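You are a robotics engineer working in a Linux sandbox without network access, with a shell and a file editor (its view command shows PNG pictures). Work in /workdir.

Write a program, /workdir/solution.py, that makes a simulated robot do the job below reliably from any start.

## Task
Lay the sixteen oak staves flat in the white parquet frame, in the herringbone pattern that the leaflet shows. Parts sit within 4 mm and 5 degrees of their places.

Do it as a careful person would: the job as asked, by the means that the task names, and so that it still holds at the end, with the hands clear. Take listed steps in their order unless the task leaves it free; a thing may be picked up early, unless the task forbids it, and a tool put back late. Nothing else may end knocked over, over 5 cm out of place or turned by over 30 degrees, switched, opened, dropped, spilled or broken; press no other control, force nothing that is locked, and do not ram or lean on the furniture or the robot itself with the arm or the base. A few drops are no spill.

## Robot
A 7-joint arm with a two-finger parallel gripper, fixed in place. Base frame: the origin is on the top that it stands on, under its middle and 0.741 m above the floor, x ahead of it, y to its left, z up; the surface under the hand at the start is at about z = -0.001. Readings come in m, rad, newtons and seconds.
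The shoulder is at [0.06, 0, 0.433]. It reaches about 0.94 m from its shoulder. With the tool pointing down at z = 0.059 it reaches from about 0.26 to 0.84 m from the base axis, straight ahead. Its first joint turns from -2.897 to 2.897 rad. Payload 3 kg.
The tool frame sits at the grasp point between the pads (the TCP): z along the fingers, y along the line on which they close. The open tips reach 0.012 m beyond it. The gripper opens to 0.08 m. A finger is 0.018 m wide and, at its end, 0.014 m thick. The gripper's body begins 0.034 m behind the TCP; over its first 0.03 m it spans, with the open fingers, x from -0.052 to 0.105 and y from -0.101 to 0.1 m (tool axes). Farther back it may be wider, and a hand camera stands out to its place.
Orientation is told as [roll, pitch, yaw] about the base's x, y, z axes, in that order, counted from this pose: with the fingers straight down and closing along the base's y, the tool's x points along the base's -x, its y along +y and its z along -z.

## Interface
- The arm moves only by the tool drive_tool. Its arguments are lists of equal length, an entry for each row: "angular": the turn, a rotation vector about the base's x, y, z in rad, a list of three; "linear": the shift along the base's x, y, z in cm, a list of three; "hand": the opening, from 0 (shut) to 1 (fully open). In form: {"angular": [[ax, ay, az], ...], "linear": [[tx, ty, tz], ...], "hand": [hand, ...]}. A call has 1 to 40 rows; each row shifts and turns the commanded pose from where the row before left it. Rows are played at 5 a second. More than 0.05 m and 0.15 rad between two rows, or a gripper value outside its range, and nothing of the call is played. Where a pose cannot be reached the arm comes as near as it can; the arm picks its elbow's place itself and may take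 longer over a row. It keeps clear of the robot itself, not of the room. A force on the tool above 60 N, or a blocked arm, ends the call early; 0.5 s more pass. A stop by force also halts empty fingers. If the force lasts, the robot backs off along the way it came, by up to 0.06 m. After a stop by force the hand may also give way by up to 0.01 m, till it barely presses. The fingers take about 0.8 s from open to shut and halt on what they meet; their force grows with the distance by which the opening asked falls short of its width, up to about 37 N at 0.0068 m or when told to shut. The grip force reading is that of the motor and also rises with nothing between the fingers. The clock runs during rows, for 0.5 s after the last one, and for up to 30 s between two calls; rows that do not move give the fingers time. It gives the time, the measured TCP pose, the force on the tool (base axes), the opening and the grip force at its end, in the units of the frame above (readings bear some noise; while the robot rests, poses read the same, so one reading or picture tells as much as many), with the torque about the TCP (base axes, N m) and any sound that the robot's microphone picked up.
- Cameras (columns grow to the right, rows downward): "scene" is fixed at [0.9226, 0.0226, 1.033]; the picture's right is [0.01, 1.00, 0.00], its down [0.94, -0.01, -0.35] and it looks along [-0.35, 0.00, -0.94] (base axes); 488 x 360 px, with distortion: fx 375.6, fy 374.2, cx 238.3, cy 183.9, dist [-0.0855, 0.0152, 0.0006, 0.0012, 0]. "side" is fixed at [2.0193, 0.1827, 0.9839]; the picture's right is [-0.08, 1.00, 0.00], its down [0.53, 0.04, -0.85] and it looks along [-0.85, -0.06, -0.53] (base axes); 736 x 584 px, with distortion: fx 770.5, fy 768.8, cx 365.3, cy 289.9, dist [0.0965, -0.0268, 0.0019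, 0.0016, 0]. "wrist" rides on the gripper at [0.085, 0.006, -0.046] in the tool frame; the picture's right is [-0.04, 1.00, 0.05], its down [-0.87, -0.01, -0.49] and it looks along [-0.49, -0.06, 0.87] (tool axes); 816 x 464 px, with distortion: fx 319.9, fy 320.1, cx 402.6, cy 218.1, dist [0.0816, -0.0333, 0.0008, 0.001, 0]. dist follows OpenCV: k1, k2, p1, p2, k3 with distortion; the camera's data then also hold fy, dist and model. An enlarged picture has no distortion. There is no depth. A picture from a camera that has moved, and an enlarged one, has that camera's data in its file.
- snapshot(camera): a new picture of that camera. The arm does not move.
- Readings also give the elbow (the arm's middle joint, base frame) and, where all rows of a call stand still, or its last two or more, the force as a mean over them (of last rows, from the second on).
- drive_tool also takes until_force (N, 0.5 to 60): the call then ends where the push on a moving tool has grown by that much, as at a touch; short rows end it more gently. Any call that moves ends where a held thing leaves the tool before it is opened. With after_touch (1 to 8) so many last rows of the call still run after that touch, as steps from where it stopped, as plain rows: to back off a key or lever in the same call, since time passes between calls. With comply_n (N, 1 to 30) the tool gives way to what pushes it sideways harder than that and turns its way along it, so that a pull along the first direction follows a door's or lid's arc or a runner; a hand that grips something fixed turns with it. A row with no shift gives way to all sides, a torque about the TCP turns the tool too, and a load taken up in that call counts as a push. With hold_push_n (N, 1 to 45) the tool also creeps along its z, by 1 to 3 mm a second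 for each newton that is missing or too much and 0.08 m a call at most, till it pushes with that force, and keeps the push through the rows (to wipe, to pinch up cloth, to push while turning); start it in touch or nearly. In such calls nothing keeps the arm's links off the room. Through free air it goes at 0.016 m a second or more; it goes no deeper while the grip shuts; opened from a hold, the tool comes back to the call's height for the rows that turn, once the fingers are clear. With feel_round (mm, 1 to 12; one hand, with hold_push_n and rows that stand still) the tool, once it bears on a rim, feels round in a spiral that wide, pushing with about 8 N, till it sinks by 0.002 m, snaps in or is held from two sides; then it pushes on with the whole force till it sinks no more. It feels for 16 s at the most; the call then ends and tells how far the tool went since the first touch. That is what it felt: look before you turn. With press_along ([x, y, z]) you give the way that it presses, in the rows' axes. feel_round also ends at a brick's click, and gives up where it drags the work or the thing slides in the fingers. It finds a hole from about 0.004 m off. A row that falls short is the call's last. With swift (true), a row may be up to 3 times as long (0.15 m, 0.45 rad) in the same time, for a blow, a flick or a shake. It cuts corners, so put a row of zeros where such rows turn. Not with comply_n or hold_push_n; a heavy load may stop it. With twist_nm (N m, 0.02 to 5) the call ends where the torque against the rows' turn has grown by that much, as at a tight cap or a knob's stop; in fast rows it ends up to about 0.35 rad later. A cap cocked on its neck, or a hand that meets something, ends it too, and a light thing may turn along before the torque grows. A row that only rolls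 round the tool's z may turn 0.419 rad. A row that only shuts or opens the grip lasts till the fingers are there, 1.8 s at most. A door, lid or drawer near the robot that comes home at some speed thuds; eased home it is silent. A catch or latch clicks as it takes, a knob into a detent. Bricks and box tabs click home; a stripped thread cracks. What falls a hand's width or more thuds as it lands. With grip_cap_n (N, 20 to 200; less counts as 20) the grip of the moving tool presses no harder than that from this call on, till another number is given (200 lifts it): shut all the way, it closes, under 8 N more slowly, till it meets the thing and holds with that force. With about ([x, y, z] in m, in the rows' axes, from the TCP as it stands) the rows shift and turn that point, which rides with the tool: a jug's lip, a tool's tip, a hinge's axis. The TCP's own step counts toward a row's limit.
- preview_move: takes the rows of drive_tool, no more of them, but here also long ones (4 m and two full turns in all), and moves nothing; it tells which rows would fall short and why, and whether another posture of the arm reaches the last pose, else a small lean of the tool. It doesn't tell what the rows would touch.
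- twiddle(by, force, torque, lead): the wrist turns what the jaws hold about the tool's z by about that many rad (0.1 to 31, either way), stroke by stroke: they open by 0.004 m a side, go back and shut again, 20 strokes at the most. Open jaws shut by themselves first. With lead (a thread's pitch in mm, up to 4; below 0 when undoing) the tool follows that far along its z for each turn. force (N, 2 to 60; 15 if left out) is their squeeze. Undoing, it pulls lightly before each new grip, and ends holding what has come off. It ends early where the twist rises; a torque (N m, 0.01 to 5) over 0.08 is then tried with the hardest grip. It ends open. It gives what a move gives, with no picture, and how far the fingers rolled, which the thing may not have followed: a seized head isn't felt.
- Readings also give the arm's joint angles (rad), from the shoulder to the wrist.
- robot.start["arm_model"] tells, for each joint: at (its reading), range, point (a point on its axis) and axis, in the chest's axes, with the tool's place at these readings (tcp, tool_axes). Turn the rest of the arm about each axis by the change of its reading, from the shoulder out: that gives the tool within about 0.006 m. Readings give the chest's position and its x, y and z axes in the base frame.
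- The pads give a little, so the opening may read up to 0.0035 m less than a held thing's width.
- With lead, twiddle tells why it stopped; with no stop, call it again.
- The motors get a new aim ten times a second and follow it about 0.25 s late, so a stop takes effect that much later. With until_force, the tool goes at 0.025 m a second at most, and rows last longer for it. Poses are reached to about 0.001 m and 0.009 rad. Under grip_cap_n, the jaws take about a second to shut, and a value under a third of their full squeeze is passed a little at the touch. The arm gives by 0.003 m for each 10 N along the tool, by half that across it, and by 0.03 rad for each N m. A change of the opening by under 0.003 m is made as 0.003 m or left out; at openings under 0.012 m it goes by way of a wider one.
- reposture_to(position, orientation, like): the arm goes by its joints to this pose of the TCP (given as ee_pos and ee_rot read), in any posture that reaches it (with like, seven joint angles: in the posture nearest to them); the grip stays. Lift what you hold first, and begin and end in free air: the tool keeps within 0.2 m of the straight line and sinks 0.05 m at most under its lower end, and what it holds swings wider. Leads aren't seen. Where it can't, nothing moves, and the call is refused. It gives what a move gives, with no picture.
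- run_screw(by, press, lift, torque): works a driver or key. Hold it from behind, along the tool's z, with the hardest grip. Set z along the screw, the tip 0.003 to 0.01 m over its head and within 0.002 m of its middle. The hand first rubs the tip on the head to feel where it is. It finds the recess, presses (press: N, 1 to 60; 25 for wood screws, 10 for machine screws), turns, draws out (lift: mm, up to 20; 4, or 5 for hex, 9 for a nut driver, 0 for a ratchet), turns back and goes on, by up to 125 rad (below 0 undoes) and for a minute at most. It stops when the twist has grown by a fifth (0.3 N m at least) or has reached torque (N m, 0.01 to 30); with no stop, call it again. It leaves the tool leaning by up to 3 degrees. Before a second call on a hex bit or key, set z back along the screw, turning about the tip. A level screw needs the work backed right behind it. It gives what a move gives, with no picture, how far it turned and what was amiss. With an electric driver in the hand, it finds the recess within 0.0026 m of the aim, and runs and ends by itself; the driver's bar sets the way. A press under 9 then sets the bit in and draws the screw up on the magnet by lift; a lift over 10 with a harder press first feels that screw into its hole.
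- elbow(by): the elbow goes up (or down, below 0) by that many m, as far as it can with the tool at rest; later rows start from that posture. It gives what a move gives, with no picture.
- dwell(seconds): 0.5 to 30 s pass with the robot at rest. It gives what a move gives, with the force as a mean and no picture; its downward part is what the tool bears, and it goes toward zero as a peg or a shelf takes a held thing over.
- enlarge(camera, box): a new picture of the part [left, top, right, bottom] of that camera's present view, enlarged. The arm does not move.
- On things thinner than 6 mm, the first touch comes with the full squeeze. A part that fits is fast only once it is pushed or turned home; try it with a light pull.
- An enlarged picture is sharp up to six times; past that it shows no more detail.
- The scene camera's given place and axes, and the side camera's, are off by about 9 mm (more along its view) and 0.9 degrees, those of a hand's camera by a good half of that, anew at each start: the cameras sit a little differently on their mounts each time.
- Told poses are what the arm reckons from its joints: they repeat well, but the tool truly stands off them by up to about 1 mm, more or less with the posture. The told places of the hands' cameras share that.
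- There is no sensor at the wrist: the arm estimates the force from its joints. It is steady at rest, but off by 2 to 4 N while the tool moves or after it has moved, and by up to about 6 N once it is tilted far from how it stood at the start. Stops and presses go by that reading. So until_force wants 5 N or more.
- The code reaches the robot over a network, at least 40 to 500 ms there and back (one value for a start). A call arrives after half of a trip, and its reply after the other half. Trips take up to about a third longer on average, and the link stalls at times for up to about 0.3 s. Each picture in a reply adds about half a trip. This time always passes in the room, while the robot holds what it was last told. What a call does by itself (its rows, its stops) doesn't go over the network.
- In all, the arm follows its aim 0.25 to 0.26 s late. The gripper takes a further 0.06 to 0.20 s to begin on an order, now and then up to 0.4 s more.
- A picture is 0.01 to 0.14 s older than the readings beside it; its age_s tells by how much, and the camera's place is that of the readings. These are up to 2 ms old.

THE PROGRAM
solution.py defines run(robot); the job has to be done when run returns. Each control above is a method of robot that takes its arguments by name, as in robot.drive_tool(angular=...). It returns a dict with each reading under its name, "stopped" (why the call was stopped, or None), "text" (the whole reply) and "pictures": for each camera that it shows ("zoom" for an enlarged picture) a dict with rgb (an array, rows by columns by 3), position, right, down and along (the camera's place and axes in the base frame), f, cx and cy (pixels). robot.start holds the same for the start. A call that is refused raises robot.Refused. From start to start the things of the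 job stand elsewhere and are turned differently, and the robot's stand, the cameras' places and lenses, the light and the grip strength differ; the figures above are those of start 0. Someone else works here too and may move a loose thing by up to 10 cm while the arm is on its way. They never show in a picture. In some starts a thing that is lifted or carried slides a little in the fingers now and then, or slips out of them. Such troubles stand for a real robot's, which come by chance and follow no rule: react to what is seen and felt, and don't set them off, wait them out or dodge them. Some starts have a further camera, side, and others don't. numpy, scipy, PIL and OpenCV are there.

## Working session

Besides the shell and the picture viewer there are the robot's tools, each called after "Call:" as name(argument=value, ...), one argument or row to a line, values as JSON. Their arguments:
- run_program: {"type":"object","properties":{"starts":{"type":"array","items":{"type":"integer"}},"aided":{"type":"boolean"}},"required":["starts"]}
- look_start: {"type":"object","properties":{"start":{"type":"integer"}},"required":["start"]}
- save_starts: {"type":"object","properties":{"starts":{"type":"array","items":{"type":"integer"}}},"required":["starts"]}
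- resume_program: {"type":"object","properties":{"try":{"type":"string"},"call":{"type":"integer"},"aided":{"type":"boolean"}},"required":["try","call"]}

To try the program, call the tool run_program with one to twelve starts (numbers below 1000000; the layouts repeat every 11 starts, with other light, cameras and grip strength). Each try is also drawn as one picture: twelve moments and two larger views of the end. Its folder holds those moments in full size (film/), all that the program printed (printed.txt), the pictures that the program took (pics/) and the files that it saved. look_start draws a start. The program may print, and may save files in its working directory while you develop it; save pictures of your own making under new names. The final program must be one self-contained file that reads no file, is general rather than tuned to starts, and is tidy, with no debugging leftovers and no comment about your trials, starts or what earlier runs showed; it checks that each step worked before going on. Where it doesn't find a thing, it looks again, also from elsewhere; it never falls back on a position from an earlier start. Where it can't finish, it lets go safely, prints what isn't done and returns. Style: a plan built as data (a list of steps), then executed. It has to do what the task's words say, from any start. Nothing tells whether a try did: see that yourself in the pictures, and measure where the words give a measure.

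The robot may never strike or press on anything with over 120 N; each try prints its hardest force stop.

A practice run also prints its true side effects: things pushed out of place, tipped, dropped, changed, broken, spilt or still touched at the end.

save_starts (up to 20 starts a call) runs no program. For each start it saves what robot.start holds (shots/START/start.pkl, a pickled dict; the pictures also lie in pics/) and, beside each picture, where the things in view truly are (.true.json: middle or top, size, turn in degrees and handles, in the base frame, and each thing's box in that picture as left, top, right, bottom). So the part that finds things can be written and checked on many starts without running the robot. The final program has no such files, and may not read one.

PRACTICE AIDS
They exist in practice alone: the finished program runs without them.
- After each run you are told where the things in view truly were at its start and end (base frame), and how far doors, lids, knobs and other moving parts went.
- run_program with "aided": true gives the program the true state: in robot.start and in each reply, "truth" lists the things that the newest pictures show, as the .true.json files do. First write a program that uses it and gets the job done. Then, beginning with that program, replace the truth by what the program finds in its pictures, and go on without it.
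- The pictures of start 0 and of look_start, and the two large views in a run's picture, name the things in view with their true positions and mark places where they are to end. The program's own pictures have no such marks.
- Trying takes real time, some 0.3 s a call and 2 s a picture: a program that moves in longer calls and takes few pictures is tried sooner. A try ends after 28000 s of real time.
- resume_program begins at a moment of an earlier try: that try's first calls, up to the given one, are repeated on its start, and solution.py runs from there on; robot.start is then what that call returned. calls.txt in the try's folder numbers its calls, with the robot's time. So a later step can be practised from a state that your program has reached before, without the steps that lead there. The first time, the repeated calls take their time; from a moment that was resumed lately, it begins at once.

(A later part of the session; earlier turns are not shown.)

```bash
cd /workdir && cat src/f_bench.py
```

```text
# ---------------------------------------------------------------- what is known of the bench

GRIP_DEPTH = 0.008
HOVER = 0.04
PINCH_GAP = 0.072
ENTRY_GAP = 0.0025
MOST_PACKING = 0.002
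# How far the hand goes beyond the outline of the kit: at the most, and where it has the choice.
WIDEST_BORDER = 0.105
WARY_BORDER = 0.055
TALLEST_THING = 0.27
TOPPLING_LEAN = 0.4
FAR_LEAN = 0.62
HALF_TURN = [0, 0, 0, 0, 0, np.pi]


def laying_order(places):
    """From the back left corner to the front right one, in the leaflet's stages of five, five and six."""
    def ahead_of(first, second):
        apart = (second.middle - first.middle) * [1, -1]
        beside = abs(apart) < (first.span + second.span) / 2
        return (beside[1] and apart[0] > 0) or (beside[0] and apart[1] > 0)

    ranked, order = sorted(places, key=lambda place: place.middle @ [1, -1]), []
    for stage in (ranked[:5], ranked[5:10], ranked[10:]):
        while stage:
            order.append(next(place for place in stage if not any(ahead_of(other, place) for other in stage)))
            stage.remove(order[-1])
    return order


@dataclass(eq=False)
class Bench:
    """Laid staves are kept in the frame's axes, all else in the base frame."""
    frame: Box = None
    sheet: Box = None
    palette: Palette = None
    outline: np.ndarray = None
    fence: list = field(default_factory=list)
    places: list = field(default_factory=list)
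    loose: list = field(default_factory=list)
    clutter: list = field(default_factory=list)
    laid: dict = field(default_factory=dict)

    @property
    def scale(self):
        return scale_of(self.frame)

    def spot(self, x, y, height=0.0):
        return at_height(self.frame.world([x, y, 0]), self.frame.bottom + height)

    def on_frame(self, box):
        return box.carried(self.frame.centre, self.frame.axes)

    def in_frame(self, box):
        return box.relative(self.frame.centre, self.frame.axes)

    def staves(self, but=None):
        laid = [self.on_frame(stave) for place, stave in self.laid.items() if place is not but]
        return laid + [stave for stave in self.loose if stave is not but]

    def missing(self):
        """How many staves of each kind the pattern needs beyond those that are known."""
        return (collections.Counter(place.kind for place in self.places)
                - collections.Counter(stave.kind for stave in self.staves()))

    def leaflet_parts(self):
        """The sheet and its prop; till it is found, all the room where it may stand."""
        if self.sheet is None:
            return [self.on_frame(Box.between([-0.3, 0.17, 0], [0.32, 0.45, 0.26]))]
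        wide, high, _ = self.sheet.half
        parts = Box.between([-wide, -high, -0.016], [wide, high, 0]), Box.between([-wide, -high, -0.11], [wide, 0, 0])
        return [part.carried(self.sheet.centre, self.sheet.axes) for part in parts]

    def covers(self, but=None):
        return [*STAND, self.sheet, *frame_parts(self.frame)[1:], *self.staves(but)]

    def obstacles(self, but=None):
        if self.frame is None:
            return [*STAND, Box.between([-1, -1, -1], [1, 1, TALLEST_THING])]
        return [*self.fence, *self.leaflet_parts(), *STAND, *self.supports(but)]

    def supports(self, but=None):
        """The low things and, last, the table."""
        table = Box.between([-2, -2, -1], [2, 2, self.frame.bottom])
        return [*self.staves(but), *frame_parts(self.frame), *self.clutter, table]

    def stake_out(self):
        """Widens the outline of the kit to all its parts, and fences off the table beyond, where tall things stand."""
        corners = [box.corners()[:, :2] for box in (self.frame, *self.loose)]
        corners += [] if self.outline is None else [self.outline]
        self.outline = cv2.convexHull(np.vstack(corners).astype(np.float32))[:, 0]
        self.fence = []
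        for angle in np.radians(np.arange(0, 360, 30)):
            axes = self.frame.axes @ turn_z(angle)
            edge = (self.outline @ axes[:2, 0]).max() + WIDEST_BORDER
            self.fence.append(Box.between([edge, -2, -1], [edge + 2, 2, TALLEST_THING]).carried(np.zeros(3), axes))

    def wary(self):
        """The same bench with its fence drawn in."""
        return replace(self, fence=[box.grown([WIDEST_BORDER - WARY_BORDER, 0, 0]) for box in self.fence])

    def astray(self, stave):
        """Whether a loose stave lies otherwise than flat on the table."""
        return stave.top > self.frame.bottom + THICK * self.scale + 0.005

    def place_of(self, stave):
        """The open place in which a loose stave happens to lie, or nearly so."""
        stave = self.in_frame(stave)
        for place in self.places:
            ideal = self.ideal(place)
            yaw = wrap(stave.yaw - ideal.yaw, np.pi / 2 if stave.cells == 1 else np.pi)
            if place not in self.laid and place.kind == stave.kind and abs(stave.top - ideal.top) < 0.004 \
                    and abs(yaw) < 0.15 and norm(stave.centre - ideal.centre) < 0.01:
                return place
        return None

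    def laid_near(self, box, within):
        return {place for place, stave in self.laid.items()
                if box.distance(self.on_frame(stave).skin(0.01)).min() < within}

    def on_table(self, point):
        """Whether the point lies within the outline of the kit, and so surely on the table."""
        return cv2.pointPolygonTest(self.outline, (float(point[0]), float(point[1])), True) > 0.012

    def ideal(self, place):
        half = stave_half(place.cells, self.scale)
        height = FRAME_FLOOR * self.scale - self.frame.half[2] + half[2]
        return Stave(np.append(place.middle * PITCH * self.scale, height), turn_z(0 if place.across else np.pi / 2),
                     half, place.cells, place.pale)

    def leeway(self, place):
        """How far the stave's middle can go from its ideal place, down and up each of the frame's axes."""
        ideal = self.ideal(place)
        reach = (abs(ideal.axes) @ ideal.half)[:2]
        limits = np.outer([1, 1], [-1, 1]) * FRAME_INNER * self.scale / 2
        for (other, stave), axis in itertools.product(self.laid.items(), (0, 1)):
            apart = other.middle - place.middle
            if other is not place and abs(apart[1 - axis]) < (other.span + place.span)[1 - axis] / 2:
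                skin = stave.skin(0.01)
                facing = skin[abs(skin[:, 1 - axis] - ideal.centre[1 - axis]) < reach[1 - axis], axis]
                if apart[axis] < 0:
                    limits[axis, 0] = facing.max(initial=limits[axis, 0])
                else:
                    limits[axis, 1] = facing.min(initial=limits[axis, 1])
        return limits + np.outer(reach, [1, -1]) - ideal.centre[:2, None]

    def slot(self, place):
        """Where to lower the stave, and where to slide it so that the staves still to come have room."""
        entry, home = np.zeros(3), np.zeros(3)
        for axis, (low, high) in enumerate(self.leeway(place)):
            waiting = {np.sign((other.middle - place.middle)[axis]) for other in self.places
                       if other is not place and other not in self.laid
                       and abs(other.middle - place.middle)[1 - axis] < (other.span + place.span)[1 - axis] / 2}
            gap = min(ENTRY_GAP, (high - low) / 2)
            entry[axis] = np.clip(0, low + gap, high - gap)
            home[axis] = np.clip(0, low + min(gap, JOINT), high - min(gap, JOINT))
            if len(waiting) == 1:
                home[axis] = max(low - 0.0003, -MOST_PACKING) if waiting == {1} else min(high + 0.0003, MOST_PACKING)
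        ideal = self.ideal(place)
        return [self.on_frame(replace(ideal, centre=ideal.centre + shift)) for shift in (entry, home)]


# ---------------------------------------------------------------- choosing grips and drags

@dataclass(eq=False)
class Grip:
    stave: Stave
    pose: Pose
    opening: float
    cost: float


@dataclass(eq=False)
class Drag:
    """The fingertips take a stave along from `start` to `end`: shut on its top, or from an opening by its sides."""
    stave: Stave
    moved: Stave
    start: Pose
    end: Pose
    opening: float = 0.0

    @property
    def skim(self):
        """The lift with which the fingertips pass over the stave."""
        return (0.02 if self.opening else 0.008) * UP


def grips(arm, stave, obstacles, worst=2.5, margin=0.002):
    """For each way round that the hand can take the top of the stave's sides, the easiest grip."""
    options = [((along / 0.024) ** 2 + (0.002 / play) ** 2, along, play)
               for along in np.arange(-4, 5) * 0.008 for play in (0.008, 0.005, 0.003, 0.002)
               if abs(along) < stave.half[0] - 0.014]
    for yaw in np.radians((0, 180, 90, 270) if stave.cells == 1 and not stave.on_edge else (0, 180)):
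        for cost, along, play in sorted(option for option in options if option[0] < worst):
            pose = Pose(stave.world([along, 0, stave.half[2] + TIP - GRIP_DEPTH]), stave.axes @ tool_axes(yaw))
            opening = 2 * (stave.half[1] + play)
            if finger_room(pose, opening, obstacles) > margin + 0.5 * (play - 0.002) and all(
                    arm.fits(pose.shifted(height * UP), opening, obstacles, margin) for height in (0, HOVER)):
                yield Grip(stave, pose, opening, cost)
                break


def easy_to_grip(arm, stave, obstacles):
    return any(grips(arm, stave, obstacles, worst=0.17, margin=0.004))


def placing(arm, bench, place, held):
    """Whether the held stave goes in turned by half a turn, and how far short of its place for lack of room."""
    home, obstacles = bench.slot(place)[1], [*bench.leaflet_parts(), *STAND]
    backwards = bool(abs(wrap(pose_for(held, home).angles[0] - bench.frame.yaw - np.pi / 4)) > np.pi / 2)
    for short, turned in itertools.product(np.arange(0, 0.05, 0.006), (backwards, not backwards)):
        pose = pose_for(held, home.nudged(HALF_TURN) if turned else home).shifted(-short * bench.frame.axes[:, 1])
        if arm.fits(pose, PITCH, obstacles):
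            return turned, short
    return None


def has_slipped(slant, slipped):
    """Whether a stave has stayed behind under fingertips with nearly that lean and roll."""
    return any(norm(np.abs(slant) - other) < 0.12 for other in slipped)


def presses(arm, stave, obstacles, slipped=()):
    """Ways to press on the stave's top with shut fingertips, as poses and points of contact, best first.

    Far leant fingertips hold only with a corner.
    """
    tips = np.vstack([box.corners() for box in finger_boxes(0)[:2]])
    span = np.array([np.pi, 1.1, 0.8, 0.012, 0.012])

    def press(values):
        axes = tool_axes(heading(stave.centre - SHOULDER) + values[0], *values[1:3])
        corners = tips @ axes.T
        point = stave.world([*values[3:] / max(1, norm(values[3:]) / (stave.half[1] - 0.005)), stave.half[2]])
        return Pose(point - corners[corners[:, 2] < corners[:, 2].min() + 0.001].mean(axis=0), axes), point

    def merit(values):
        if (abs(values[1]) > FAR_LEAN and abs(values[2]) < 0.3) or has_slipped(values[1:3], slipped):
            return -1
        room = hand_room(press(values)[0], 0, obstacles) + 0.0015
        return min(room, 0.01) - np.clip(room, 0, 0.01) * (abs(values) @ [0.005, 0.25, 0.35, 10, 10])

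    upright = [np.array([yaw, 0, 0, 0, 0]) for yaw in np.radians(sorted(range(-105, 200, 15), key=abs))]
    easy = [press(values) for values in upright if arm.fits(press(values)[0], 0, obstacles, margin=0)]
    if len(easy) >= 6:
        return easy
    chance = np.random.default_rng()
    kept, tries = [], [*upright, *chance.uniform(-span, span, (5000, 5))]
    for shrink in (0.15, 0.1, 0.07, 0.05, 0.03, 0.02, 0.01, 0.01):
        ranked, kept = sorted(kept + [(merit(values), values) for values in tries], key=lambda item: -item[0]), []
        for worth, values in ranked:
            alike = [other for _, other in kept if norm((values - other)[:3]) < 0.3]
            if len(alike) < 5 and all(norm((values - other)[3:]) > 0.004 for other in alike) \
                    and arm.fits(press(values)[0], 0, obstacles, margin=-1):
                kept.append((worth, values))
                if len(kept) == 50:
                    break
        tries = [values + chance.normal(size=5) * shrink * [1, 1, 1, 0.04, 0.04] for _, values in kept * 25]
    return [press(values) for worth, values in kept if worth > 0]


def pinches(arm, stave, obstacles, slipped=()):
    """Ways to set the open fingers round a square stave at any angle, as poses and points held, least leant first."""
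    if stave.cells > 1 or stave.on_edge:
        return []
    leans = [lean for lean in sorted(np.arange(-11, 12) * 0.1, key=abs) if not has_slipped((lean, 0), slipped)]
    turns = [tool_axes(stave.yaw + yaw, lean) for lean in leans for yaw in np.radians(np.arange(0, 360, 15))]
    point = stave.world([0, 0, stave.half[2] - 0.002])
    poses = [Pose(point - 0.003 * axes[:, 2], axes) for axes in turns]
    return [(pose, point) for pose in poses if arm.fits(pose, PINCH_GAP, obstacles)][:40]


def clear_drag(arm, stave, moved, obstacles, start, opening):
    """The drag from that start, if the hand stays clear all along the way."""
    swing = turn_z(moved.yaw - stave.yaw)
    end = Pose(moved.centre + swing @ (start.position - stave.centre), swing @ start.axes)
    drag = Drag(stave, moved, start, end, opening)
    clear = abs(end.angles[0] - start.angles[0]) < 2 and all(
        arm.fits(pose.shifted(lift), opening, obstacles, margin=0.001 if opening else -0.002)
        for lift in (0, drag.skim) for pose in [start, *straight(start, end, 0.02, 0.3)[::-1]])
    return drag if clear else None


def pinching_drag(arm, stave, moved, obstacles, starts):
    return first_of(clear_drag(arm, stave, moved, obstacles, pose, PINCH_GAP) for pose, _ in starts)


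def pressing_drag(arm, stave, moved, obstacles, starts):
    """The first of the presses, if possible set a little back, that stays clear and does not tip the stave."""
    way = (moved.centre - stave.centre) / max(norm(moved.centre - stave.centre), 1e-6)
    return first_of(clear_drag(arm, stave, moved, obstacles, pose.shifted(-back * way), 0)
                    for (pose, point), back in itertools.product(starts, (0.007, 0))
                    if stave.distance(point + np.outer([-0.004 - back, 0.0135 - back], way)).max() < 0.001)


def slides_freely(bench, stave, moved, obstacles):
    start, end = stave.skin(0.012), moved.skin(0.012)
    low = [box for box in obstacles if box.top > stave.bottom + 0.004]

    def room(points):
        return min(room_round(points, low), norm(points[:, :2]).min() - FOOT_RADIUS)

    least = min(room(start) - 0.001, 0.003)
    return bench.on_table(moved.centre) and all(room(start + part * (end - start)) > least
                                                for part in (1, 0.5, 0.25, 0.75, 0.1))


def downhill_drag(arm, bench, stave):
    """Draws a leaning stave off what it leans on."""
    level = replace(stave, centre=at_height(stave.centre, stave.top - stave.half[2]), axes=turn_z(stave.yaw))
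    bearing = heading(stave.axes[:, 2]) + np.random.default_rng().uniform(-0.6, 0.6)
    moved, obstacles = replace(level, centre=level.centre + 0.02 * turn_z(bearing)[:, 0]), bench.obstacles(but=stave)
    drag = pressing_drag(arm, level, moved, obstacles, presses(arm, level, obstacles))
    return drag and replace(drag, stave=stave)


def freeing_slides(arm, bench, stave, movers):
    """Slides of the movers after which the stave is easy to grip, even if they fall a little short; shortest first."""
    others = {mover: bench.obstacles(but=mover) for mover in movers}
    options = itertools.product(movers, (0.02, 0.035, 0.05, 0.065, 0.08, 0.1, 0.125, 0.15, 0.18, 0.22),
                                (0, -0.4, 0.4, -0.8, 0.8), np.radians(np.arange(0, 360, 15)))
    for mover, length, swing, bearing in sorted(options, key=lambda option: option[1] + 0.1 * abs(option[2])):
        moved, short = (mover.nudged([far * np.cos(bearing), far * np.sin(bearing), 0, 0, 0, swing])
                        for far in (length, length - 0.01))
        freed = short if mover is stave else stave
        if slides_freely(bench, mover, moved, others[mover]) \
                and easy_to_grip(arm, freed, [box for box in (short, *others[mover]) if box is not freed]):
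            yield mover, moved


def first_slides(arm, bench, stave):
    """Slides of the stave over a part of a way that would free it if no other staves lay about."""
    goals = itertools.islice(freeing_slides(arm, replace(bench, loose=[stave]), stave, [stave]), 30)
    for part, (_, goal) in itertools.product((0.8, 0.6, 0.4, 0.3, 0.2), goals):
        moved = replace(stave, centre=stave.centre + part * (goal.centre - stave.centre))
        if slides_freely(bench, stave, moved, bench.obstacles(but=stave)):
            yield stave, moved


def freeing_drag(arm, bench, stave, slipped=()):
    """A drag, of the stave or a neighbour, that makes it easy to grip or at least brings that nearer."""
    if stave.tilt > 0.08:
        return downhill_drag(arm, bench, stave)
    movers = [stave]
    if easy_to_grip(arm, stave, replace(bench, loose=[]).obstacles()):
        movers = [other for other in bench.loose if room_round(stave.skin(0.01), [other]) < 0.025]
    for find_starts, find_drag in ((pinches, pinching_drag), (presses, pressing_drag)):
        found = {mover: find_starts(arm, mover, bench.obstacles(but=mover), slipped) for mover in movers}
        for limits, most_lean in ((bench.wary(), FAR_LEAN), (bench, np.inf)):
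            starts = {mover: [(pose, point) for pose, point in found[mover] if abs(pose.angles[1]) < most_lean
                              and arm.fits(pose, 0, limits.fence, margin=-0.002)] for mover in movers}
            slides = itertools.chain(freeing_slides(arm, limits, stave, list(filter(starts.get, movers))),
                                     first_slides(arm, bench, stave) if starts[stave] and limits is bench else ())
            drag = first_of(find_drag(arm, mover, moved, limits.obstacles(but=mover), starts[mover])
                            for mover, moved in slides)
            if drag:
                return drag
    return None


def toppling_nudge(stave):
    """The shift of the loosened fingers that takes a stave, leant on its edge, past its balance."""
    return turn_z(heading(stave.axes[:, 2])) @ [0.028, 0, 0.005] * stave.on_edge


def at_rest(stave):
    """How a stave that is set down on the table comes to lie; one on edge goes over to the side that it leans to."""
    if not stave.on_edge:
        return stave
    long, thin, wide = stave.half
    centre = at_height(stave.centre + wide * turn_z(heading(stave.axes[:, 2]))[:, 0], stave.bottom + thin)
    return replace(stave, centre=centre, axes=turn_z(stave.yaw), half=np.array([long, wide, thin]))


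def parking(arm, bench, held, keep_off=None):
    """How to set the held stave down, leant if on edge, on a free spot near by where it can be taken again."""
    stave, yaw_now = held.carried(*arm.pose), arm.pose.angles[0]
    spots = [spot for spot in plane_grid(bench.spot(0, 0), bench.frame.axes, (0.46, 0.24), 0.015).reshape(-1, 3)
             if bench.on_table(spot) and (keep_off is None or norm(spot - keep_off) > 0.26)]
    turns = [bench.frame.axes @ turn_z(yaw) @ turn([lean, 0, 0]) for yaw in np.radians((0, 90, 180, 270))
             for lean in ((-TOPPLING_LEAN, TOPPLING_LEAN) if stave.on_edge else (0,))]
    options = [replace(stave, centre=spot + abs(axes[2]) @ stave.half * UP, axes=axes)
               for spot, axes in itertools.product(spots, turns)]
    options.sort(key=lambda parked: norm(parked.centre - stave.centre)
                 + 0.1 * abs(pose_for(held, parked).angles[0] - yaw_now))
    demands = (0.024, bench.wary().obstacles()), (0.012, bench.wary().obstacles()), (0.006, bench.obstacles())
    for (room, obstacles), parked in itertools.product(demands, options):
        lying, pose, shifts = at_rest(parked), pose_for(held, parked), (0, HOVER * UP, toppling_nudge(parked))
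        if all(map(bench.on_table, lying.grown(-0.014).corners())) \
                and all(room_round(box.skin(0.012), obstacles[:-1]) > room for box in (lying, parked)) \
                and all(arm.fits(pose.shifted(shift), arm.gap + 0.016, obstacles, 0.003) for shift in shifts) \
                and (room < 0.01 or easy_to_grip(arm, lying, obstacles)):
            return parked
    return None
```

```bash
cd /workdir && cat src/g_eyes.py src/d_staves.py
```

```text
# ---------------------------------------------------------------- looking

FRAME_MERIT = 0.33
STAVE_MERIT = 0.62
STRAY_MERIT = 0.7
# Views in the frame's axes: the point looked at (x, y, height), the tool's yaw and lean, the distance.
LEAFLET_VIEW = (0.0, 0.22, 0.1, np.pi / 2, 0.35, 0.33)
SURVEY_VIEWS = [(-0.28, 0.03, 0.0, -np.pi / 2, -0.55, 0.42), (0.0, 0.0, 0.0, -np.pi / 2, -0.3, 0.28),
                (0.26, 0.05, 0.0, -np.pi / 2, -0.3, 0.42), (0.28, 0.03, 0.0, 0.0, -0.1, 0.42),
                (0.0, 0.0, 0.0, 0.0, -0.1, 0.28), (-0.24, 0.06, 0.0, 2.3, -0.1, 0.42),
                (0.0, 0.0, 0.0, np.pi / 2, 0.0, 0.28)]
# Where to look for missing staves: beside the frame, then in it.
SEARCH_SPOTS = [(-0.25, -0.08), (0.25, -0.08), (-0.25, 0.1), (0.25, 0.1), (-0.42, 0.0), (0.42, 0.0), (0.0, -0.22),
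                (0.07, -0.07), (-0.07, -0.07), (0.07, 0.07), (-0.07, 0.07), (-0.25, 0.26), (0.3, 0.26)]


class Eyes:
    """Brings the hand camera to where it is needed and keeps the bench up to date."""

    def __init__(self, robot, arm, bench):
        self.robot, self.arm, self.bench = robot, arm, bench
        camera = View(robot.start["pictures"]["wrist"])
        self.camera = Box(camera.eye, camera.axes, np.zeros(3)).relative(*arm.pose)
        self.mount = None
        self.survey = []

    def view_of(self, picture):
        dump(self, picture) #D
        return View(picture, (*self.arm.pose, self.arm.gap), self.mount)

    def snap(self):
        return self.view_of(self.robot.snapshot(camera="wrist")["pictures"]["wrist"])

    def zoom(self, view, box):
        """An enlarged picture of the box, from where the view was just taken."""
        pixels = view.project(box.corners())[0]
        low = np.clip(pixels.min(axis=0) - 8, 0, view.size - 40)
        high = np.clip(pixels.max(axis=0) + 8, low + 38, view.size - 1)
        reply = self.robot.enlarge(camera="wrist", box=[int(value) for value in (*low, *high)])
        return self.view_of(reply["pictures"]["zoom"])

    def look(self, point, yaw, lean, distance):
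        """A picture of the point from that side, or None where the arm cannot take one."""
        axes, bench = tool_axes(yaw, lean), self.bench
        eye = point - distance * axes @ self.camera.axes[:, 2]
        pose = Pose(eye - axes @ self.camera.centre, axes)
        if not (self.arm.at_ease(pose) and self.arm.fits(pose, self.arm.gap, bench.obstacles(), margin=0.01)):
            return None
        try:
            self.arm.travel(pose, bench.obstacles(), bench.wary().fence)
        except Setback as setback:
            log('look failed', point, yaw, setback) #D
            return None
        return self.snap()

    def look_from(self, x, y, height, yaw, lean, distance):
        return self.look(self.bench.spot(x, y, height), self.bench.frame.yaw + yaw, lean, distance)

    def look_round(self, point, distance=0.3, count=2):
        """Pictures of the point from different sides."""
        views, yaws, ahead = [], [], heading(point - SHOULDER)
        for more, lean, yaw in itertools.product((0, 0.1, 0.2), (-0.25, 0, -0.5, -0.8), (0, 1.6, -1.4, 2.8)):
            eye = point - (distance + more) * tool_axes(ahead + yaw, lean) @ self.camera.axes[:, 2]
            hidden = any(box.grown(0.015).hides(eye, point) for box in (*STAND, self.bench.sheet))
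            if len(views) < count and yaw not in yaws and not hidden:
                view = self.look(point, ahead + yaw, lean, distance + more)
                if view:
                    views.append(view)
                    yaws.append(yaw)
        if not views:
            raise Setback("the hand camera cannot be brought to look there")
        return views

    def find_frame(self, hints, table=0.0):
        """Looks at the hinted points, then all round, till the frame is seen; gives it and the view."""
        sweep = [at_height(SHOULDER + 0.45 * turn_z(angle)[:, 0], table) for angle in (0, 0.6, -0.6, 1.2, -1.2)]
        for point in (*hints, *sweep):
            view = self.look(point, heading(point - SHOULDER), -0.35, 0.5)
            merit, frame = spot_frame(view, table) if view else (0, None)
            if merit > FRAME_MERIT:
                frame, ways = fit_frame(frame, [view], [0.01, 0.01, 1e-6, 0.05, 0.03], (0.008, 0.004, 0.003))
                if share(np.concatenate(ways)) > 0.5:
                    return face_label(frame, [view]), view
        raise Setback("the frame is not to be seen")

    def calibrate(self, floor=None):
        """Fits camera and frame to the survey; where its last views disagree, the frame has been moved meanwhile."""
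        mount = np.zeros(6) if self.mount is None else self.mount
        mount, frame, agree = calibrate_mount(self.bench.frame, self.survey, mount, floor)
        log('calibrate', len(self.survey), mount * 1000, frame.centre, frame.yaw, scale_of(frame), *(f'{a.sum()}/{len(a)}' for a in agree)) #D
        if share(np.concatenate(agree)) < 0.7 or share(np.concatenate(agree[-2:])) < 0.35:
            raise Setback("the views of the frame do not agree")
        self.mount, self.bench.frame = mount, frame
        for view in self.survey:
            view.remount(mount)

    def track_frame(self, views, covers=()):
        """Follows small shifts of the frame; tells whether it still lies where it was."""
        covers = [box.grown(0.002) for box in (*self.bench.staves(), self.bench.sheet, *STAND, *covers)]
        frame, ways = fit_frame(self.bench.frame, views, [0.001, 0.001, 0.0001, 0.005, 1e-6],
                                (0.005, 0.002, 0.001), covers)
        log(' frame', self.bench.frame.local(frame.centre) * 1000, np.degrees(frame.yaw - self.bench.frame.yaw), *(f'{a.sum()}/{len(a)}' for a in ways)) #D
        in_place = all(len(agree) < 3 or share(agree) > 0.5 for agree in ways)
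        if in_place and sum(map(sum, ways)) >= 4:
            self.bench.frame = replace(frame, centre=at_height(frame.centre, self.bench.frame.centre[2]))
        return in_place

    def refind_frame(self):
        old = self.bench.frame
        frame, view = self.find_frame([old.centre], old.bottom)
        self.bench.frame = replace(old, centre=at_height(frame.centre, old.centre[2]), axes=frame.axes)
        self.track_frame([view, *self.look_round(frame.centre)])

    def recognise(self, stave, views, spreads, covers):
        """The stave as the views show it near its expected pose, or None; a wider search has to do clearly better."""
        best, to_beat = None, 0.6
        for spread in spreads:
            if to_beat < 1:
                found = search_pose(stave, views, spread, covers)
                found, agreement = fit_stave(found, views, spread, (0.0015, 0.001), covers)
                log(' see', stave.kind, found.relative(stave.centre, stave.axes).centre * 1000, np.degrees(turn_between(np.eye(3), stave.axes.T @ found.axes)), agreement) #D
                bare = share(1 - self.bench.palette.woodiness(face_colours(found, views, covers))) > 0.7
                if agreement > to_beat and not bare:
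                    best, to_beat = found, agreement + 0.12
        return best

    def stock(self, middle, half, views):
        """Finds anew the staves that lie flat on the table round a point; what else is found at first is clutter."""
        bench = self.bench
        area = Box(at_height(middle, bench.frame.bottom), bench.frame.axes, np.append(half, 0))
        covers = [bench.sheet, *STAND, *filter(bench.astray, bench.loose)]
        inside = [stave for stave in bench.loose
                  if stave not in covers and area.grown([-0.05, -0.05, 0.1]).distance(stave.centre) < 0
                  and any(view.steepness(stave.centre) > 0.6 and view.shows(stave.skin(0.01), covers).all()
                          for view in views)]
        bench.loose = [stave for stave in bench.loose if stave not in inside]
        found = find_staves(area, bench.scale, views, bench.palette, [bench.frame, *covers],
                            [*bench.loose, *bench.clutter])
        shades = [shade for _, merit, shade in found if merit > STAVE_MERIT]
        if len(shades) > 0.75 * STAVES:
            bench.palette.divide = np.percentile(shades, [25, 75]).mean()
            log('shades', bench.palette.divide, np.sort(shades) * 100) #D
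        for stave, merit, shade in found:
            stave.pale = bool(shade > bench.palette.divide)
            if merit < 0.8: log('  stock', stave.kind, stave.centre, merit) #D
            if merit > STAVE_MERIT and stave.kind in bench.missing():
                bench.loose.append(stave)
            elif merit > 0.4 and bench.outline is None:
                bench.clutter.append(Box(stave.centre, stave.axes, stave.half + [0.012, 0.004, 0.008]))

    def find_stray(self, point, views):
        """Looks near the point for a missing stave that does not lie flat on the table."""
        bench, found = self.bench, []
        covers = [box.grown(-0.002) for box in bench.covers() if box is not bench.sheet] + [bench.sheet]
        for kind in bench.missing():
            model = bench.ideal(next(place for place in bench.places if place.kind == kind))
            found.append(find_fallen(model, point, views, bench.palette, bench.supports(), covers))
        merit, stave = max(found, key=lambda item: item[0], default=(0, None))
        if stave: log(' stray', stave.kind, stave.centre, stave.yaw, stave.tilt, stave.on_edge, merit) #D
        if merit > STRAY_MERIT:
            if not bench.astray(stave):
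                stave.centre[2], stave.axes = bench.frame.bottom + stave.half[2], turn_z(stave.yaw)
            bench.loose.append(stave)


# ---------------------------------------------------------------- the staves

FLAT = np.array([0.004, 0.004, 1e-6, 1e-6, 1e-6, 0.1])
FREE = np.array([0.004, 0.004, 0.003, 0.08, 0.08, 0.1])
LEAST_PIECES = 8
TOP_SIDES = ([1, 0, 1], [-1, 0, 1], [0, 1, 1], [0, -1, 1])


@dataclass(eq=False)
class Palette:
    """The table's colour as logarithms, and the shade that divides dark oak from pale in this light."""
    table: np.ndarray
    divide: float = 0.2

    @staticmethod
    def beside(frame, views):
        """The table's colour is the commonest, and the coolest, one beside the frame."""
        grid = plane_grid(at_height(frame.centre, frame.bottom), frame.axes, (0.42, 0.14), 0.006)
        points = grid[frame.distance(grid) > 0.02]
        logs = np.log(np.concatenate([view.colours(points)[view.shows(points)] for view in views]) + 6)
        logs = logs[logs[:, 1] > np.percentile(logs[:, 1], 25)]
        warm = logs[:, 0] - logs[:, 2]
        low, high = np.percentile(warm, [10, 45])
        return Palette(logs[(warm > low) & (warm < high)].mean(axis=0))

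    def woodiness(self, rgb):
        """From 0 for the table's colour to 1 for oak."""
        return np.clip(((np.log(rgb + 6) - self.table) @ [1, -0.5, -0.5] - 0.07) / 0.12, 0, 1)

    def shade(self, rgb):
        """Rests more on hue than on brightness, so that it holds in shadow."""
        red, green, blue = np.moveaxis(np.log(rgb + 6) - self.table, -1, 0)
        return float(np.median((green - blue) - 0.5 * (red - green) + 0.15 * red))

    def belies(self, stave, rgb):
        """Whether the colours are plainly those of the other oak."""
        return (self.divide - self.shade(rgb)) * (1 if stave.pale else -1) > 0.06


def top_points(stave, step=0.004):
    return plane_grid(stave.world([0, 0, stave.half[2]]), stave.axes, stave.half - 0.004, step).reshape(-1, 3)


def overlap(stave, other):
    return other.distance(top_points(stave) - stave.half[2] * stave.axes[:, 2]).min() < 0


def seen_pieces(stave, view, covers):
    """The pieces of a stave's bevelled edges that the view shows; low edges in their own shadow are left out."""
    pieces, faces = box_outline(stave.half, 0.01, 0.002)
    facing = (faces * (stave.local(view.eye) - pieces.mean(axis=1) * stave.half)[:, None]).sum(axis=2)
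    keep = (facing > 0).any(axis=1) & ((faces @ stave.axes[2]).min(axis=1) > -0.7)
    keep[keep] = view.shows(stave.world(pieces[keep].mean(axis=1) * stave.half), covers)
    nearer = np.eye(2)[facing.argmax(axis=1)]
    inset = np.where((facing.sum(axis=1) > 0)[:, None], nearer, 1 - nearer)
    inset[(facing > 0).all(axis=1)] = 0.5
    return (pieces - BEVEL * (inset[..., None] * faces).sum(axis=1)[:, None] / stave.half)[keep]


def fit_stave(stave, views, spread, reaches, covers=()):
    """Refines a stave's pose; gives it and how well its edges agree."""
    def pieces_of(values, _):
        chosen = [(view, seen_pieces(stave.nudged(values), view, covers) * stave.half) for view in views]
        return lambda trial: [(view, stave.nudged(trial).world(pieces)) for view, pieces in chosen if len(pieces)]

    values, agree = fit_edges(np.zeros(6), spread, pieces_of, reaches)
    return stave.nudged(values), share(agree) if len(agree) >= LEAST_PIECES else 0.0


def search_pose(stave, views, spread, covers=(), count=300):
    """Tries many poses round the given one, ever closer together, and keeps the best outline."""
    chance = np.random.default_rng(0)
    chosen = [(view, seen_pieces(stave, view, covers) * stave.half) for view in views]
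    chosen = sorted((item for item in chosen if len(item[1])), key=lambda item: -len(item[1]))[:4]
    best = np.zeros((1, 6))
    for shrink, blur in ((1, 4), (0.4, 2), (0.2, 2), (0.1, 1)):
        changes = best[np.arange(count) % len(best)] + chance.normal(size=(count, 6)) * spread * shrink
        changes = np.vstack([np.zeros(6), best, changes])
        turns = Rotation.from_rotvec(changes[:, 3:]).as_matrix()
        merit = np.zeros(len(changes))
        for view, pieces in chosen:
            tried = stave.world(np.einsum("nij,pej->npei", turns, pieces) + changes[:, None, None, :3])
            near = norm(view.eye - stave.centre) < 0.22
            merit += view.edge_merit(tried, blur if near else max(1, blur // 2)).sum(axis=1)
        merit *= 1 - 0.01 * norm(changes / spread)
        best = changes[np.argsort(-merit)[:count // 25]]
    return stave.nudged(best[0]) if chosen else stave


def with_grain(stave, view):
    """A square stave with its x along the grain that its top shows."""
    grid = plane_grid(stave.world([0, 0, stave.half[2]]), stave.axes, stave.half - 0.003, 0.0005)
    light = np.log(view.colours(grid).mean(axis=2) + 6)

    def stripes(image):
        thirds = np.array([part.mean(axis=1) for part in np.array_split(image, 3, axis=1)])
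        first, second, third = thirds - ndimage.gaussian_filter1d(thirds, 6, axis=1, mode="nearest")
        return (first * second + second * third + first * third)[3:-3].mean()

    log('grain', stave.kind, stripes(light) * 1e4, stripes(light.T) * 1e4) #D
    return stave if stripes(light) >= stripes(light.T) else stave.nudged([0, 0, 0, 0, 0, np.pi / 2])


def face_colours(stave, views, covers=()):
    points = top_points(stave)
    return np.concatenate([view.colours(points)[view.shows(points, covers)] for view in views])


def wood_map(grid, thick, views, palette, covers):
    """For each point of a level grid: is there wood from it up to a stave's thickness in all views?"""
    doubt, weight = np.zeros(grid.shape[:2]), np.zeros(grid.shape[:2])
    for view in views:
        top = grid + thick * UP
        counts = view.shows(top, covers) * np.clip(view.steepness(top) - 0.45, 0, None)
        wood = np.minimum(*(palette.woodiness(view.colours(level)) for level in (top, grid + 0.006 * UP)))
        doubt += counts * (1 - wood) ** 2
        weight += counts
    return (np.exp(-6 * doubt / np.maximum(weight, 1e-6)) * (weight > 0.02)).astype(np.float32)


def stave_guesses(grid, wood, step, scale):
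    """Rectangles of the staves' sizes that hold wood and have none round them."""
    guesses = []
    for yaw in np.radians(np.arange(0, 180, 5)):
        image, back = turned_image(wood, yaw)
        for cells in (1, 2, 3):
            size = 2 * stave_half(cells, scale)[:2] / step
            inside, core, whole = (window_mean(image, size + more) for more in (-1, 1, 5))
            ring = (whole * np.prod(size + 5) - core * np.prod(size + 1)) / (np.prod(size + 5) - np.prod(size + 1))
            merit = inside - 0.8 * ring
            for row, column in np.argwhere((merit > 0.2) & (merit == cv2.dilate(merit, np.ones((9, 9))))):
                x, y = back @ [column, row, 1]
                centre = grid[0, 0] + x * (grid[0, 1] - grid[0, 0]) + y * (grid[1, 0] - grid[0, 0])
                half = stave_half(cells, scale)
                axes = turn_z(yaw + heading(grid[0, 1] - grid[0, 0]))
                guesses.append((merit[row, column], Stave(centre + half[2] * UP, axes, half, cells)))
    kept = []
    for merit, guess in sorted(guesses, key=lambda item: -item[0]):
        rivals = [(better, other) for better, other in kept if norm(other.centre - guess.centre) < 0.07]
        if not any(other.distance(guess.centre) < 0 and (merit < better - 0.2 or (
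                other.cells == guess.cells and norm(other.centre - guess.centre) < 0.02)) for better, other in rivals):
            kept.append((merit, guess))
    return kept


def weakest_side(stave, views, covers):
    """How clearly the least clear of the four top edges shows."""
    pieces, faces = box_outline(stave.half, 0.007, 0.004)
    sides = faces.sum(axis=1)
    pieces = stave.world(pieces * stave.half)
    merits = np.array([view.edge_merit(pieces, 1) for view in views])
    shown = np.array([view.shows(pieces.mean(axis=1), covers) for view in views])
    counted = [shown & (sides == side).all(axis=1) for side in TOP_SIDES]
    return min(share(merits[chosen]) for chosen in counted)


def find_staves(area, scale, views, palette, covers, known=()):
    """What may be staves lying flat within the area, a level box on the table, with merit and shade."""
    step = 0.002
    grid = plane_grid(area.centre, area.axes, area.half, step)
    wood = wood_map(grid, THICK * scale, views, palette, covers)
    for box in (*covers, *known):
        wood[box.distance(grid + 0.005 * UP) < 0.001] = 0
    judged = []
    for merit, guess in stave_guesses(grid, wood, step, scale):
        above = [view for view in views if view.steepness(guess.centre) > 0.45]
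        stave = search_pose(guess, above, FLAT, (*covers, *known), 100)
        stave, agreement = fit_stave(stave, above, FLAT, (0.002, 0.002), (*covers, *known))
        if agreement > 0.4 and len(face_colours(stave, above, covers)):
            judged.append((stave, (merit + agreement + weakest_side(stave, above, covers)) / 3,
                           palette.shade(face_colours(stave, above, covers))))
    found = []
    for stave, merit, shade in sorted(judged, key=lambda item: -item[1] - 0.03 * item[0].cells):
        if not any(overlap(stave, other) for other in (*known, *(item[0] for item in found))):
            found.append((stave, merit, shade))
    return found


def resting_poses(half, point, supports):
    """The middles and axes with which a box can come to rest on the supports near the point."""
    step, point = 0.002, at_height(point, 0)
    grid = plane_grid(point, np.eye(3), (0.18, 0.18), step)
    ground = np.max([np.where(box.distance(grid + box.centre[2] * UP) < -0.003, box.top, -1) for box in supports],
                    axis=0).astype(np.float32)
    spots = plane_grid(np.zeros(3), np.eye(3), (0.09, 0.09), 3 * step).reshape(-1, 3)
    sole = Box(-half[2] * UP, np.eye(3), half * [1, 1, 0]).skin(0.007)[::2]
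    tilts = np.array([turn([roll, pitch * min(1, 0.03 / half[0]), 0])
                      for roll, pitch in itertools.product(np.linspace(-0.75, 0.75, 11), repeat=2)])

    def cells_of(points):
        return np.rint(points / step).astype(int) @ [1, len(grid), 0]

    for yaw in np.arange(0, np.pi / 2 if half[0] == half[1] else np.pi, 0.005 / norm(half[:2])):
        axes = turn_z(yaw) @ tilts
        feet = np.einsum("tij,pj->tpi", axes, sole).astype(np.float32)
        under = ground.take(ground.size // 2 + cells_of(spots)[:, None, None] + cells_of(feet))
        heights = (under - feet[..., 2]).max(axis=2)
        yield point + spots + np.outer(heights.min(axis=1), UP), axes[heights.argmin(axis=1)]


def find_fallen(model, point, views, palette, supports, covers):
    """The merit and pose of a stave like the model that may lie on edge or on other things near the point."""
    guesses, kept, judged = [], [], [(0.0, None)]
    for half in (model.half, model.half[[0, 2, 1]]):
        pieces, faces = box_outline(half, 0.01, 0.003)
        sides = faces.sum(axis=1)
        pieces, sides = pieces[sides[:, 2] > 0] * half, sides[sides[:, 2] > 0]
        for centres, axes in resting_poses(half, point, supports):
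            lines = centres[:, None, None] + np.einsum("nij,pej->npei", axes, pieces)
            merits = np.mean([view.edge_merit(lines, 3) for view in views], axis=0)
            weakest = np.min([merits[:, (sides == side).all(axis=1)].mean(axis=1) for side in TOP_SIDES], axis=0)
            merit = merits.mean(axis=1) + weakest
            guesses += [(merit[k], replace(model, centre=centres[k], axes=axes[k], half=half))
                        for k in np.argsort(-merit)[:20]]
    for _, guess in sorted(guesses, key=lambda item: -item[0]):
        if len(kept) < 80 and all(guess.offset(other) > 0.008 for other in kept):
            kept.append(guess)
    for guess in kept:
        stave, agreement = fit_stave(search_pose(guess, views, FREE, covers, 150), views, FREE, (0.002, 0.002), covers)
        colours = face_colours(stave, views, covers)
        sunk = min(box.distance(stave.skin(0.007)).min() for box in supports)
        if share(palette.woodiness(colours)) > 0.5 and abs(sunk) < 0.004 and not palette.belies(stave, colours):
            judged.append(((2 * agreement + weakest_side(stave, views, covers)) / 3, stave))
    return max(judged, key=lambda item: item[0])
```

View /workdir/runs/027_start3307/film.png

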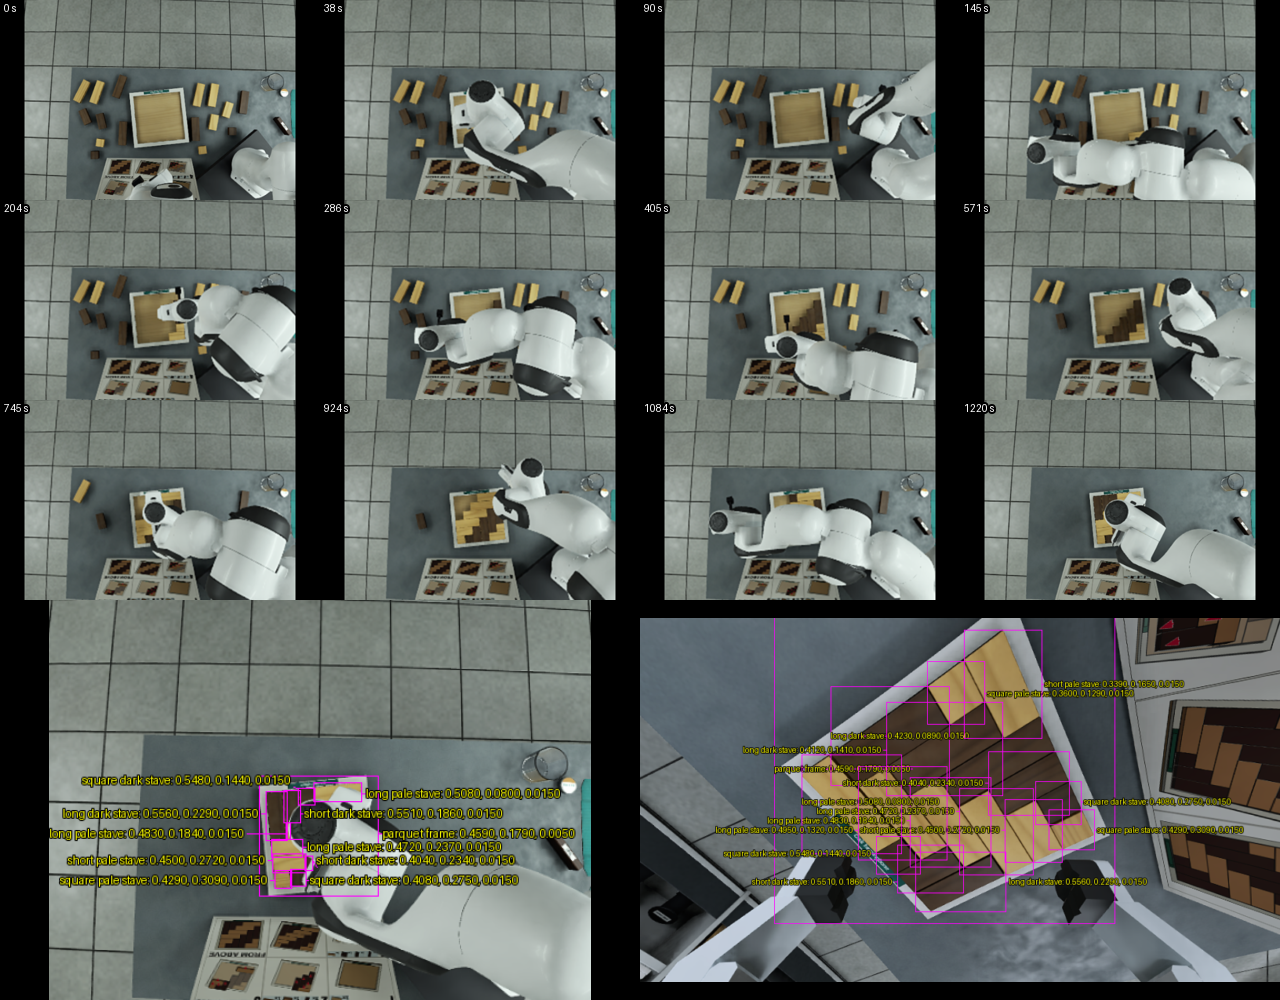

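```bash
cd /workdir/runs/027_start3307 && wc -l calls.txt && head -5 calls.txt && grep -n "left the tool" calls.txt | cut -c1-200; ls pics | wc -l; ls pics | tail -50
```

```text
526 calls.txt
1 3.9 s drive_tool
2 4.2 s snapshot
3 6.3 s reposture_to
4 9.0 s drive_tool
5 9.3 s snapshot
174
430_wrist.json
430_wrist.png
437_wrist.json
437_wrist.png
453_wrist.json
453_wrist.png
459_wrist.json
459_wrist.png
468_wrist.json
468_wrist.png
471_wrist.json
471_wrist.png
474_wrist.json
474_wrist.png
477_wrist.json
477_wrist.png
490_wrist.json
490_wrist.png
493_wrist.json
493_wrist.png
497_wrist.json
497_wrist.png
500_wrist.json
500_wrist.png
507_wrist.json
507_wrist.png
514_wrist.json
514_wrist.png
523_wrist.json
523_wrist.png
529_wrist.json
529_wrist.png
536_wrist.json
536_wrist.png
544_wrist.json
544_wrist.png
555_wrist.json
555_wrist.png
558_wrist.json
558_wrist.png
564_wrist.json
564_wrist.png
571_wrist.json
571_wrist.png
579_wrist.json
579_wrist.png
582_wrist.json
582_wrist.png
584_wrist.json
584_wrist.png
```

```bash
cd /workdir && cat dev/rec.py dev/resume.py dev/build.py dev/ed.py; cmp solution.py runs/027_start3307/solution.py && echo same
```

```text
from load import *
import sol
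def unplain(x):
    if isinstance(x,list): return [unplain(i) for i in x]
    if isinstance(x,tuple):
        if x[0]=='dict': return {unplain(k):unplain(v) for k,v in x[1]}
        return getattr(sol,x[0])(**{k:unplain(v) for k,v in x[1]})
    return x
def state(s):
    b,h=unplain(s); b.laid={next(p for p in b.places if p==k):v for k,v in b.laid.items()}; return b,h
class Run:
    def __init__(s,name):
        s.dir=sorted(glob.glob(f'/workdir/runs/*{name}' if '_' in str(name) else f'/workdir/runs/*_start{name}'))[-1]
        s.L=pickle.load(open(s.dir+'/log.pkl','rb')); s.start=s.L['start']
        s.pics=[f for f in sorted(glob.glob(s.dir+'/pics/*.png')+glob.glob(s.dir+'/pics/*.jpg')) if not f.split('/')[-1].startswith('000')]
    def view(s,i):
        d=s.L['snaps'][i]; return View(dict(d['pic'],rgb=cv2.imread(s.pics[i if i>=0 else i-1])[:,:,::-1]),d['hand'],d['mount'])
    def state(s,i): return state(s.L['snaps'][i]['state'])
    def arm(s,i):
        a=Arm(s); d=s.L['snaps'][i]; a.reading={'ee_pos':d['hand'][0],'ee_rot':Rotation.from_matrix(d['hand'][1]@DOWNWARD).as_euler('xyz'),'finger_gap':d['hand'][2],'joint angles':d['q']}; return a
    def shown(s,i,k=1):
        v=s.view(i); b,h=s.state(i)
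        return draw(v,[b.frame,*b.staves()]+([h.carried(*v.hand[:2])] if h else []),k=k)
"""resume.py RUN PIC BODYFILE: builds a solution.py that goes on from picture PIC of RUN; prints the call number"""
import sys,glob,pickle
run,pic,body=sys.argv[1],int(sys.argv[2]),sys.argv[3]
d=f'/workdir/runs/{run}'; L=pickle.load(open(d+'/log.pkl','rb')); s=L['snaps'][pic]
calls=[l.split()[0] for l in open(d+'/calls.txt') if 'snapshot' in l or 'enlarge' in l]
src=''.join(open(f).read() for f in sorted(glob.glob('/workdir/src/*.py')))
blob=pickle.dumps(dict(state=s['state'],mount=s['mount'],start={k:L['start'][k] for k in ('arm_model','chest position')}))
src+=f'''
def unplain(x):
    if isinstance(x,list): return [unplain(i) for i in x]
    if isinstance(x,tuple):
        if x[0]=='dict': return {{unplain(k):unplain(v) for k,v in x[1]}}
        return globals()[x[0]](**{{k:unplain(v) for k,v in x[1]}})
    return x
def resumed(robot):
    B=pickle.loads({blob!r})
    for k,v in B['start'].items(): robot.start.setdefault(k,v)
    job=Job(robot); b,job.held=unplain(B['state']); b.laid={{next(p for p in b.places if p==k):v for k,v in b.laid.items()}}
    job.bench=job.eyes.bench=b; job.eyes.mount=B['mount']
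    if job.held is not None: job.arm.opening=2*job.held.half[1]-SQUEEZE
    return job
'''+open(body).read()+open('suffix.py').read()
open('/workdir/solution.py','w').write(src); print('call',calls[pic])
import glob,sys
src=''.join(open(f).read() for f in sorted(glob.glob('/workdir/src/*.py')))
if 'final' in sys.argv: src=''.join(l for l in src.splitlines(True) if not l.rstrip().endswith('#D'))
else: src+=open('/workdir/dev/suffix.py').read()
compile(src,'s','exec'); open('/workdir/solution.py','w').write(src); print(len(src.splitlines()),'lines')
import glob
def ed(name,*pairs):
    p=glob.glob(f'/workdir/src/{name}*.py')[0]; s=open(p).read()
    for a,b in zip(pairs[::2],pairs[1::2]):
        if isinstance(a,tuple):
            i=s.index(a[0]); j=s.index(a[1],i+1) if a[1] else len(s); s=s[:i]+b+s[j:]
        else:
            assert s.count(a)==1,(s.count(a),a); s=s.replace(a,b)
    open(p,'w').write(s)
same
```

```bash
cd /workdir/runs/027_start3307 && awk '$1>=405 && $1<=520' calls.txt | tr '\n' ';' ; python3 - <<'EOF'
import cv2,glob,numpy as np
fs=[f for f in sorted(glob.glob('pics/*_wrist.png')) if 410<=int(f[5:8])<=515]
ims=[]
for f in fs:
    im=cv2.imread(f); im=cv2.resize(im,(408,232)); cv2.putText(im,f[5:8],(5,20),0,0.7,(0,255,255),2); ims.append(im)
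while len(ims)%4: ims.append(ims[0]*0)
cv2.imwrite('/workdir/dev/sheet3307.png',np.vstack([np.hstack(ims[i:i+4]) for i in range(0,len(ims),4)]))
EOF
```

```text
405 932.2 s drive_tool;406 932.5 s snapshot;407 943.9 s drive_tool;408 946.3 s drive_tool;409 948.4 s drive_tool;410 950.1 s drive_tool;411 952.5 s drive_tool;412 953.9 s drive_tool;413 955.8 s drive_tool;414 961.1 s drive_tool;415 961.4 s snapshot;416 964.4 s reposture_to;417 968.1 s drive_tool;418 968.4 s snapshot;419 974.4 s drive_tool;420 974.7 s snapshot;421 981.2 s drive_tool;422 983.8 s drive_tool;423 984.2 s snapshot;424 985.8 s drive_tool;425 986.9 s drive_tool;426 989.5 s drive_tool;427 991.3 s drive_tool;428 993.0 s drive_tool;429 995.2 s drive_tool;430 1002.0 s drive_tool;431 1003.7 s drive_tool;432 1006.9 s drive_tool;433 1008.3 s drive_tool;434 1010.3 s drive_tool;435 1012.4 s drive_tool;436 1012.7 s snapshot;437 1015.5 s reposture_to;438 1019.1 s drive_tool;439 1019.4 s snapshot;440 1021.1 s reposture_to;441 1027.2 s drive_tool;442 1027.5 s snapshot;443 1034.2 s drive_tool;444 1042.0 s drive_tool;445 1042.2 s snapshot;446 1045.5 s reposture_to;447 1046.5 s drive_tool;448 1048.9 s drive_tool;449 1051.2 s drive_tool;450 1052.8 s drive_tool;451 1056.6 s drive_tool;452 1056.9 s snapshot;453 1058.1 s drive_tool;454 1061.5 s drive_tool;455 1062.5 s drive_tool;456 1064.0 s drive_tool;457 1065.7 s drive_tool;458 1067.2 s drive_tool;459 1067.4 s snapshot;460 1069.5 s drive_tool;461 1070.6 s drive_tool;462 1075.3 s drive_tool;463 1076.7 s drive_tool;464 1078.6 s drive_tool;465 1080.4 s reposture_to;466 1084.2 s drive_tool;467 1084.5 s snapshot;468 1085.8 s drive_tool;469 1088.2 s drive_tool;470 1090.6 s drive_tool;471 1092.2 s drive_tool;472 1094.7 s drive_tool;473 1095.0 s snapshot;474 1096.3 s drive_tool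;475 1099.9 s drive_tool;476 1101.1 s drive_tool;477 1102.7 s drive_tool;478 1104.3 s drive_tool;479 1105.8 s drive_tool;480 1106.1 s snapshot;481 1108.1 s drive_tool;482 1109.2 s drive_tool;483 1113.9 s drive_tool;484 1115.3 s drive_tool;485 1129.0 s drive_tool;486 1130.9 s reposture_to;487 1137.7 s drive_tool;488 1138.0 s snapshot;489 1140.4 s drive_tool;490 1143.7 s reposture_to;491 1146.2 s drive_tool;492 1150.0 s drive_tool;493 1152.2 s drive_tool;494 1157.2 s drive_tool;495 1158.2 s drive_tool;496 1159.3 s drive_tool;497 1161.5 s drive_tool;498 1161.9 s snapshot;499 1164.4 s drive_tool;500 1169.2 s drive_tool;501 1169.5 s snapshot;502 1170.8 s drive_tool;503 1173.3 s drive_tool;504 1175.5 s drive_tool;505 1177.1 s drive_tool;506 1181.4 s drive_tool;507 1181.7 s snapshot;508 1183.0 s drive_tool;509 1186.8 s drive_tool;510 1187.9 s drive_tool;511 1188.9 s drive_tool;512 1190.5 s drive_tool;513 1192.0 s drive_tool;514 1192.2 s snapshot;515 1194.3 s drive_tool;516 1195.4 s drive_tool;517 1200.0 s drive_tool;518 1201.4 s drive_tool;519 1203.7 s drive_tool;520 1208.4 s drive_tool;
```

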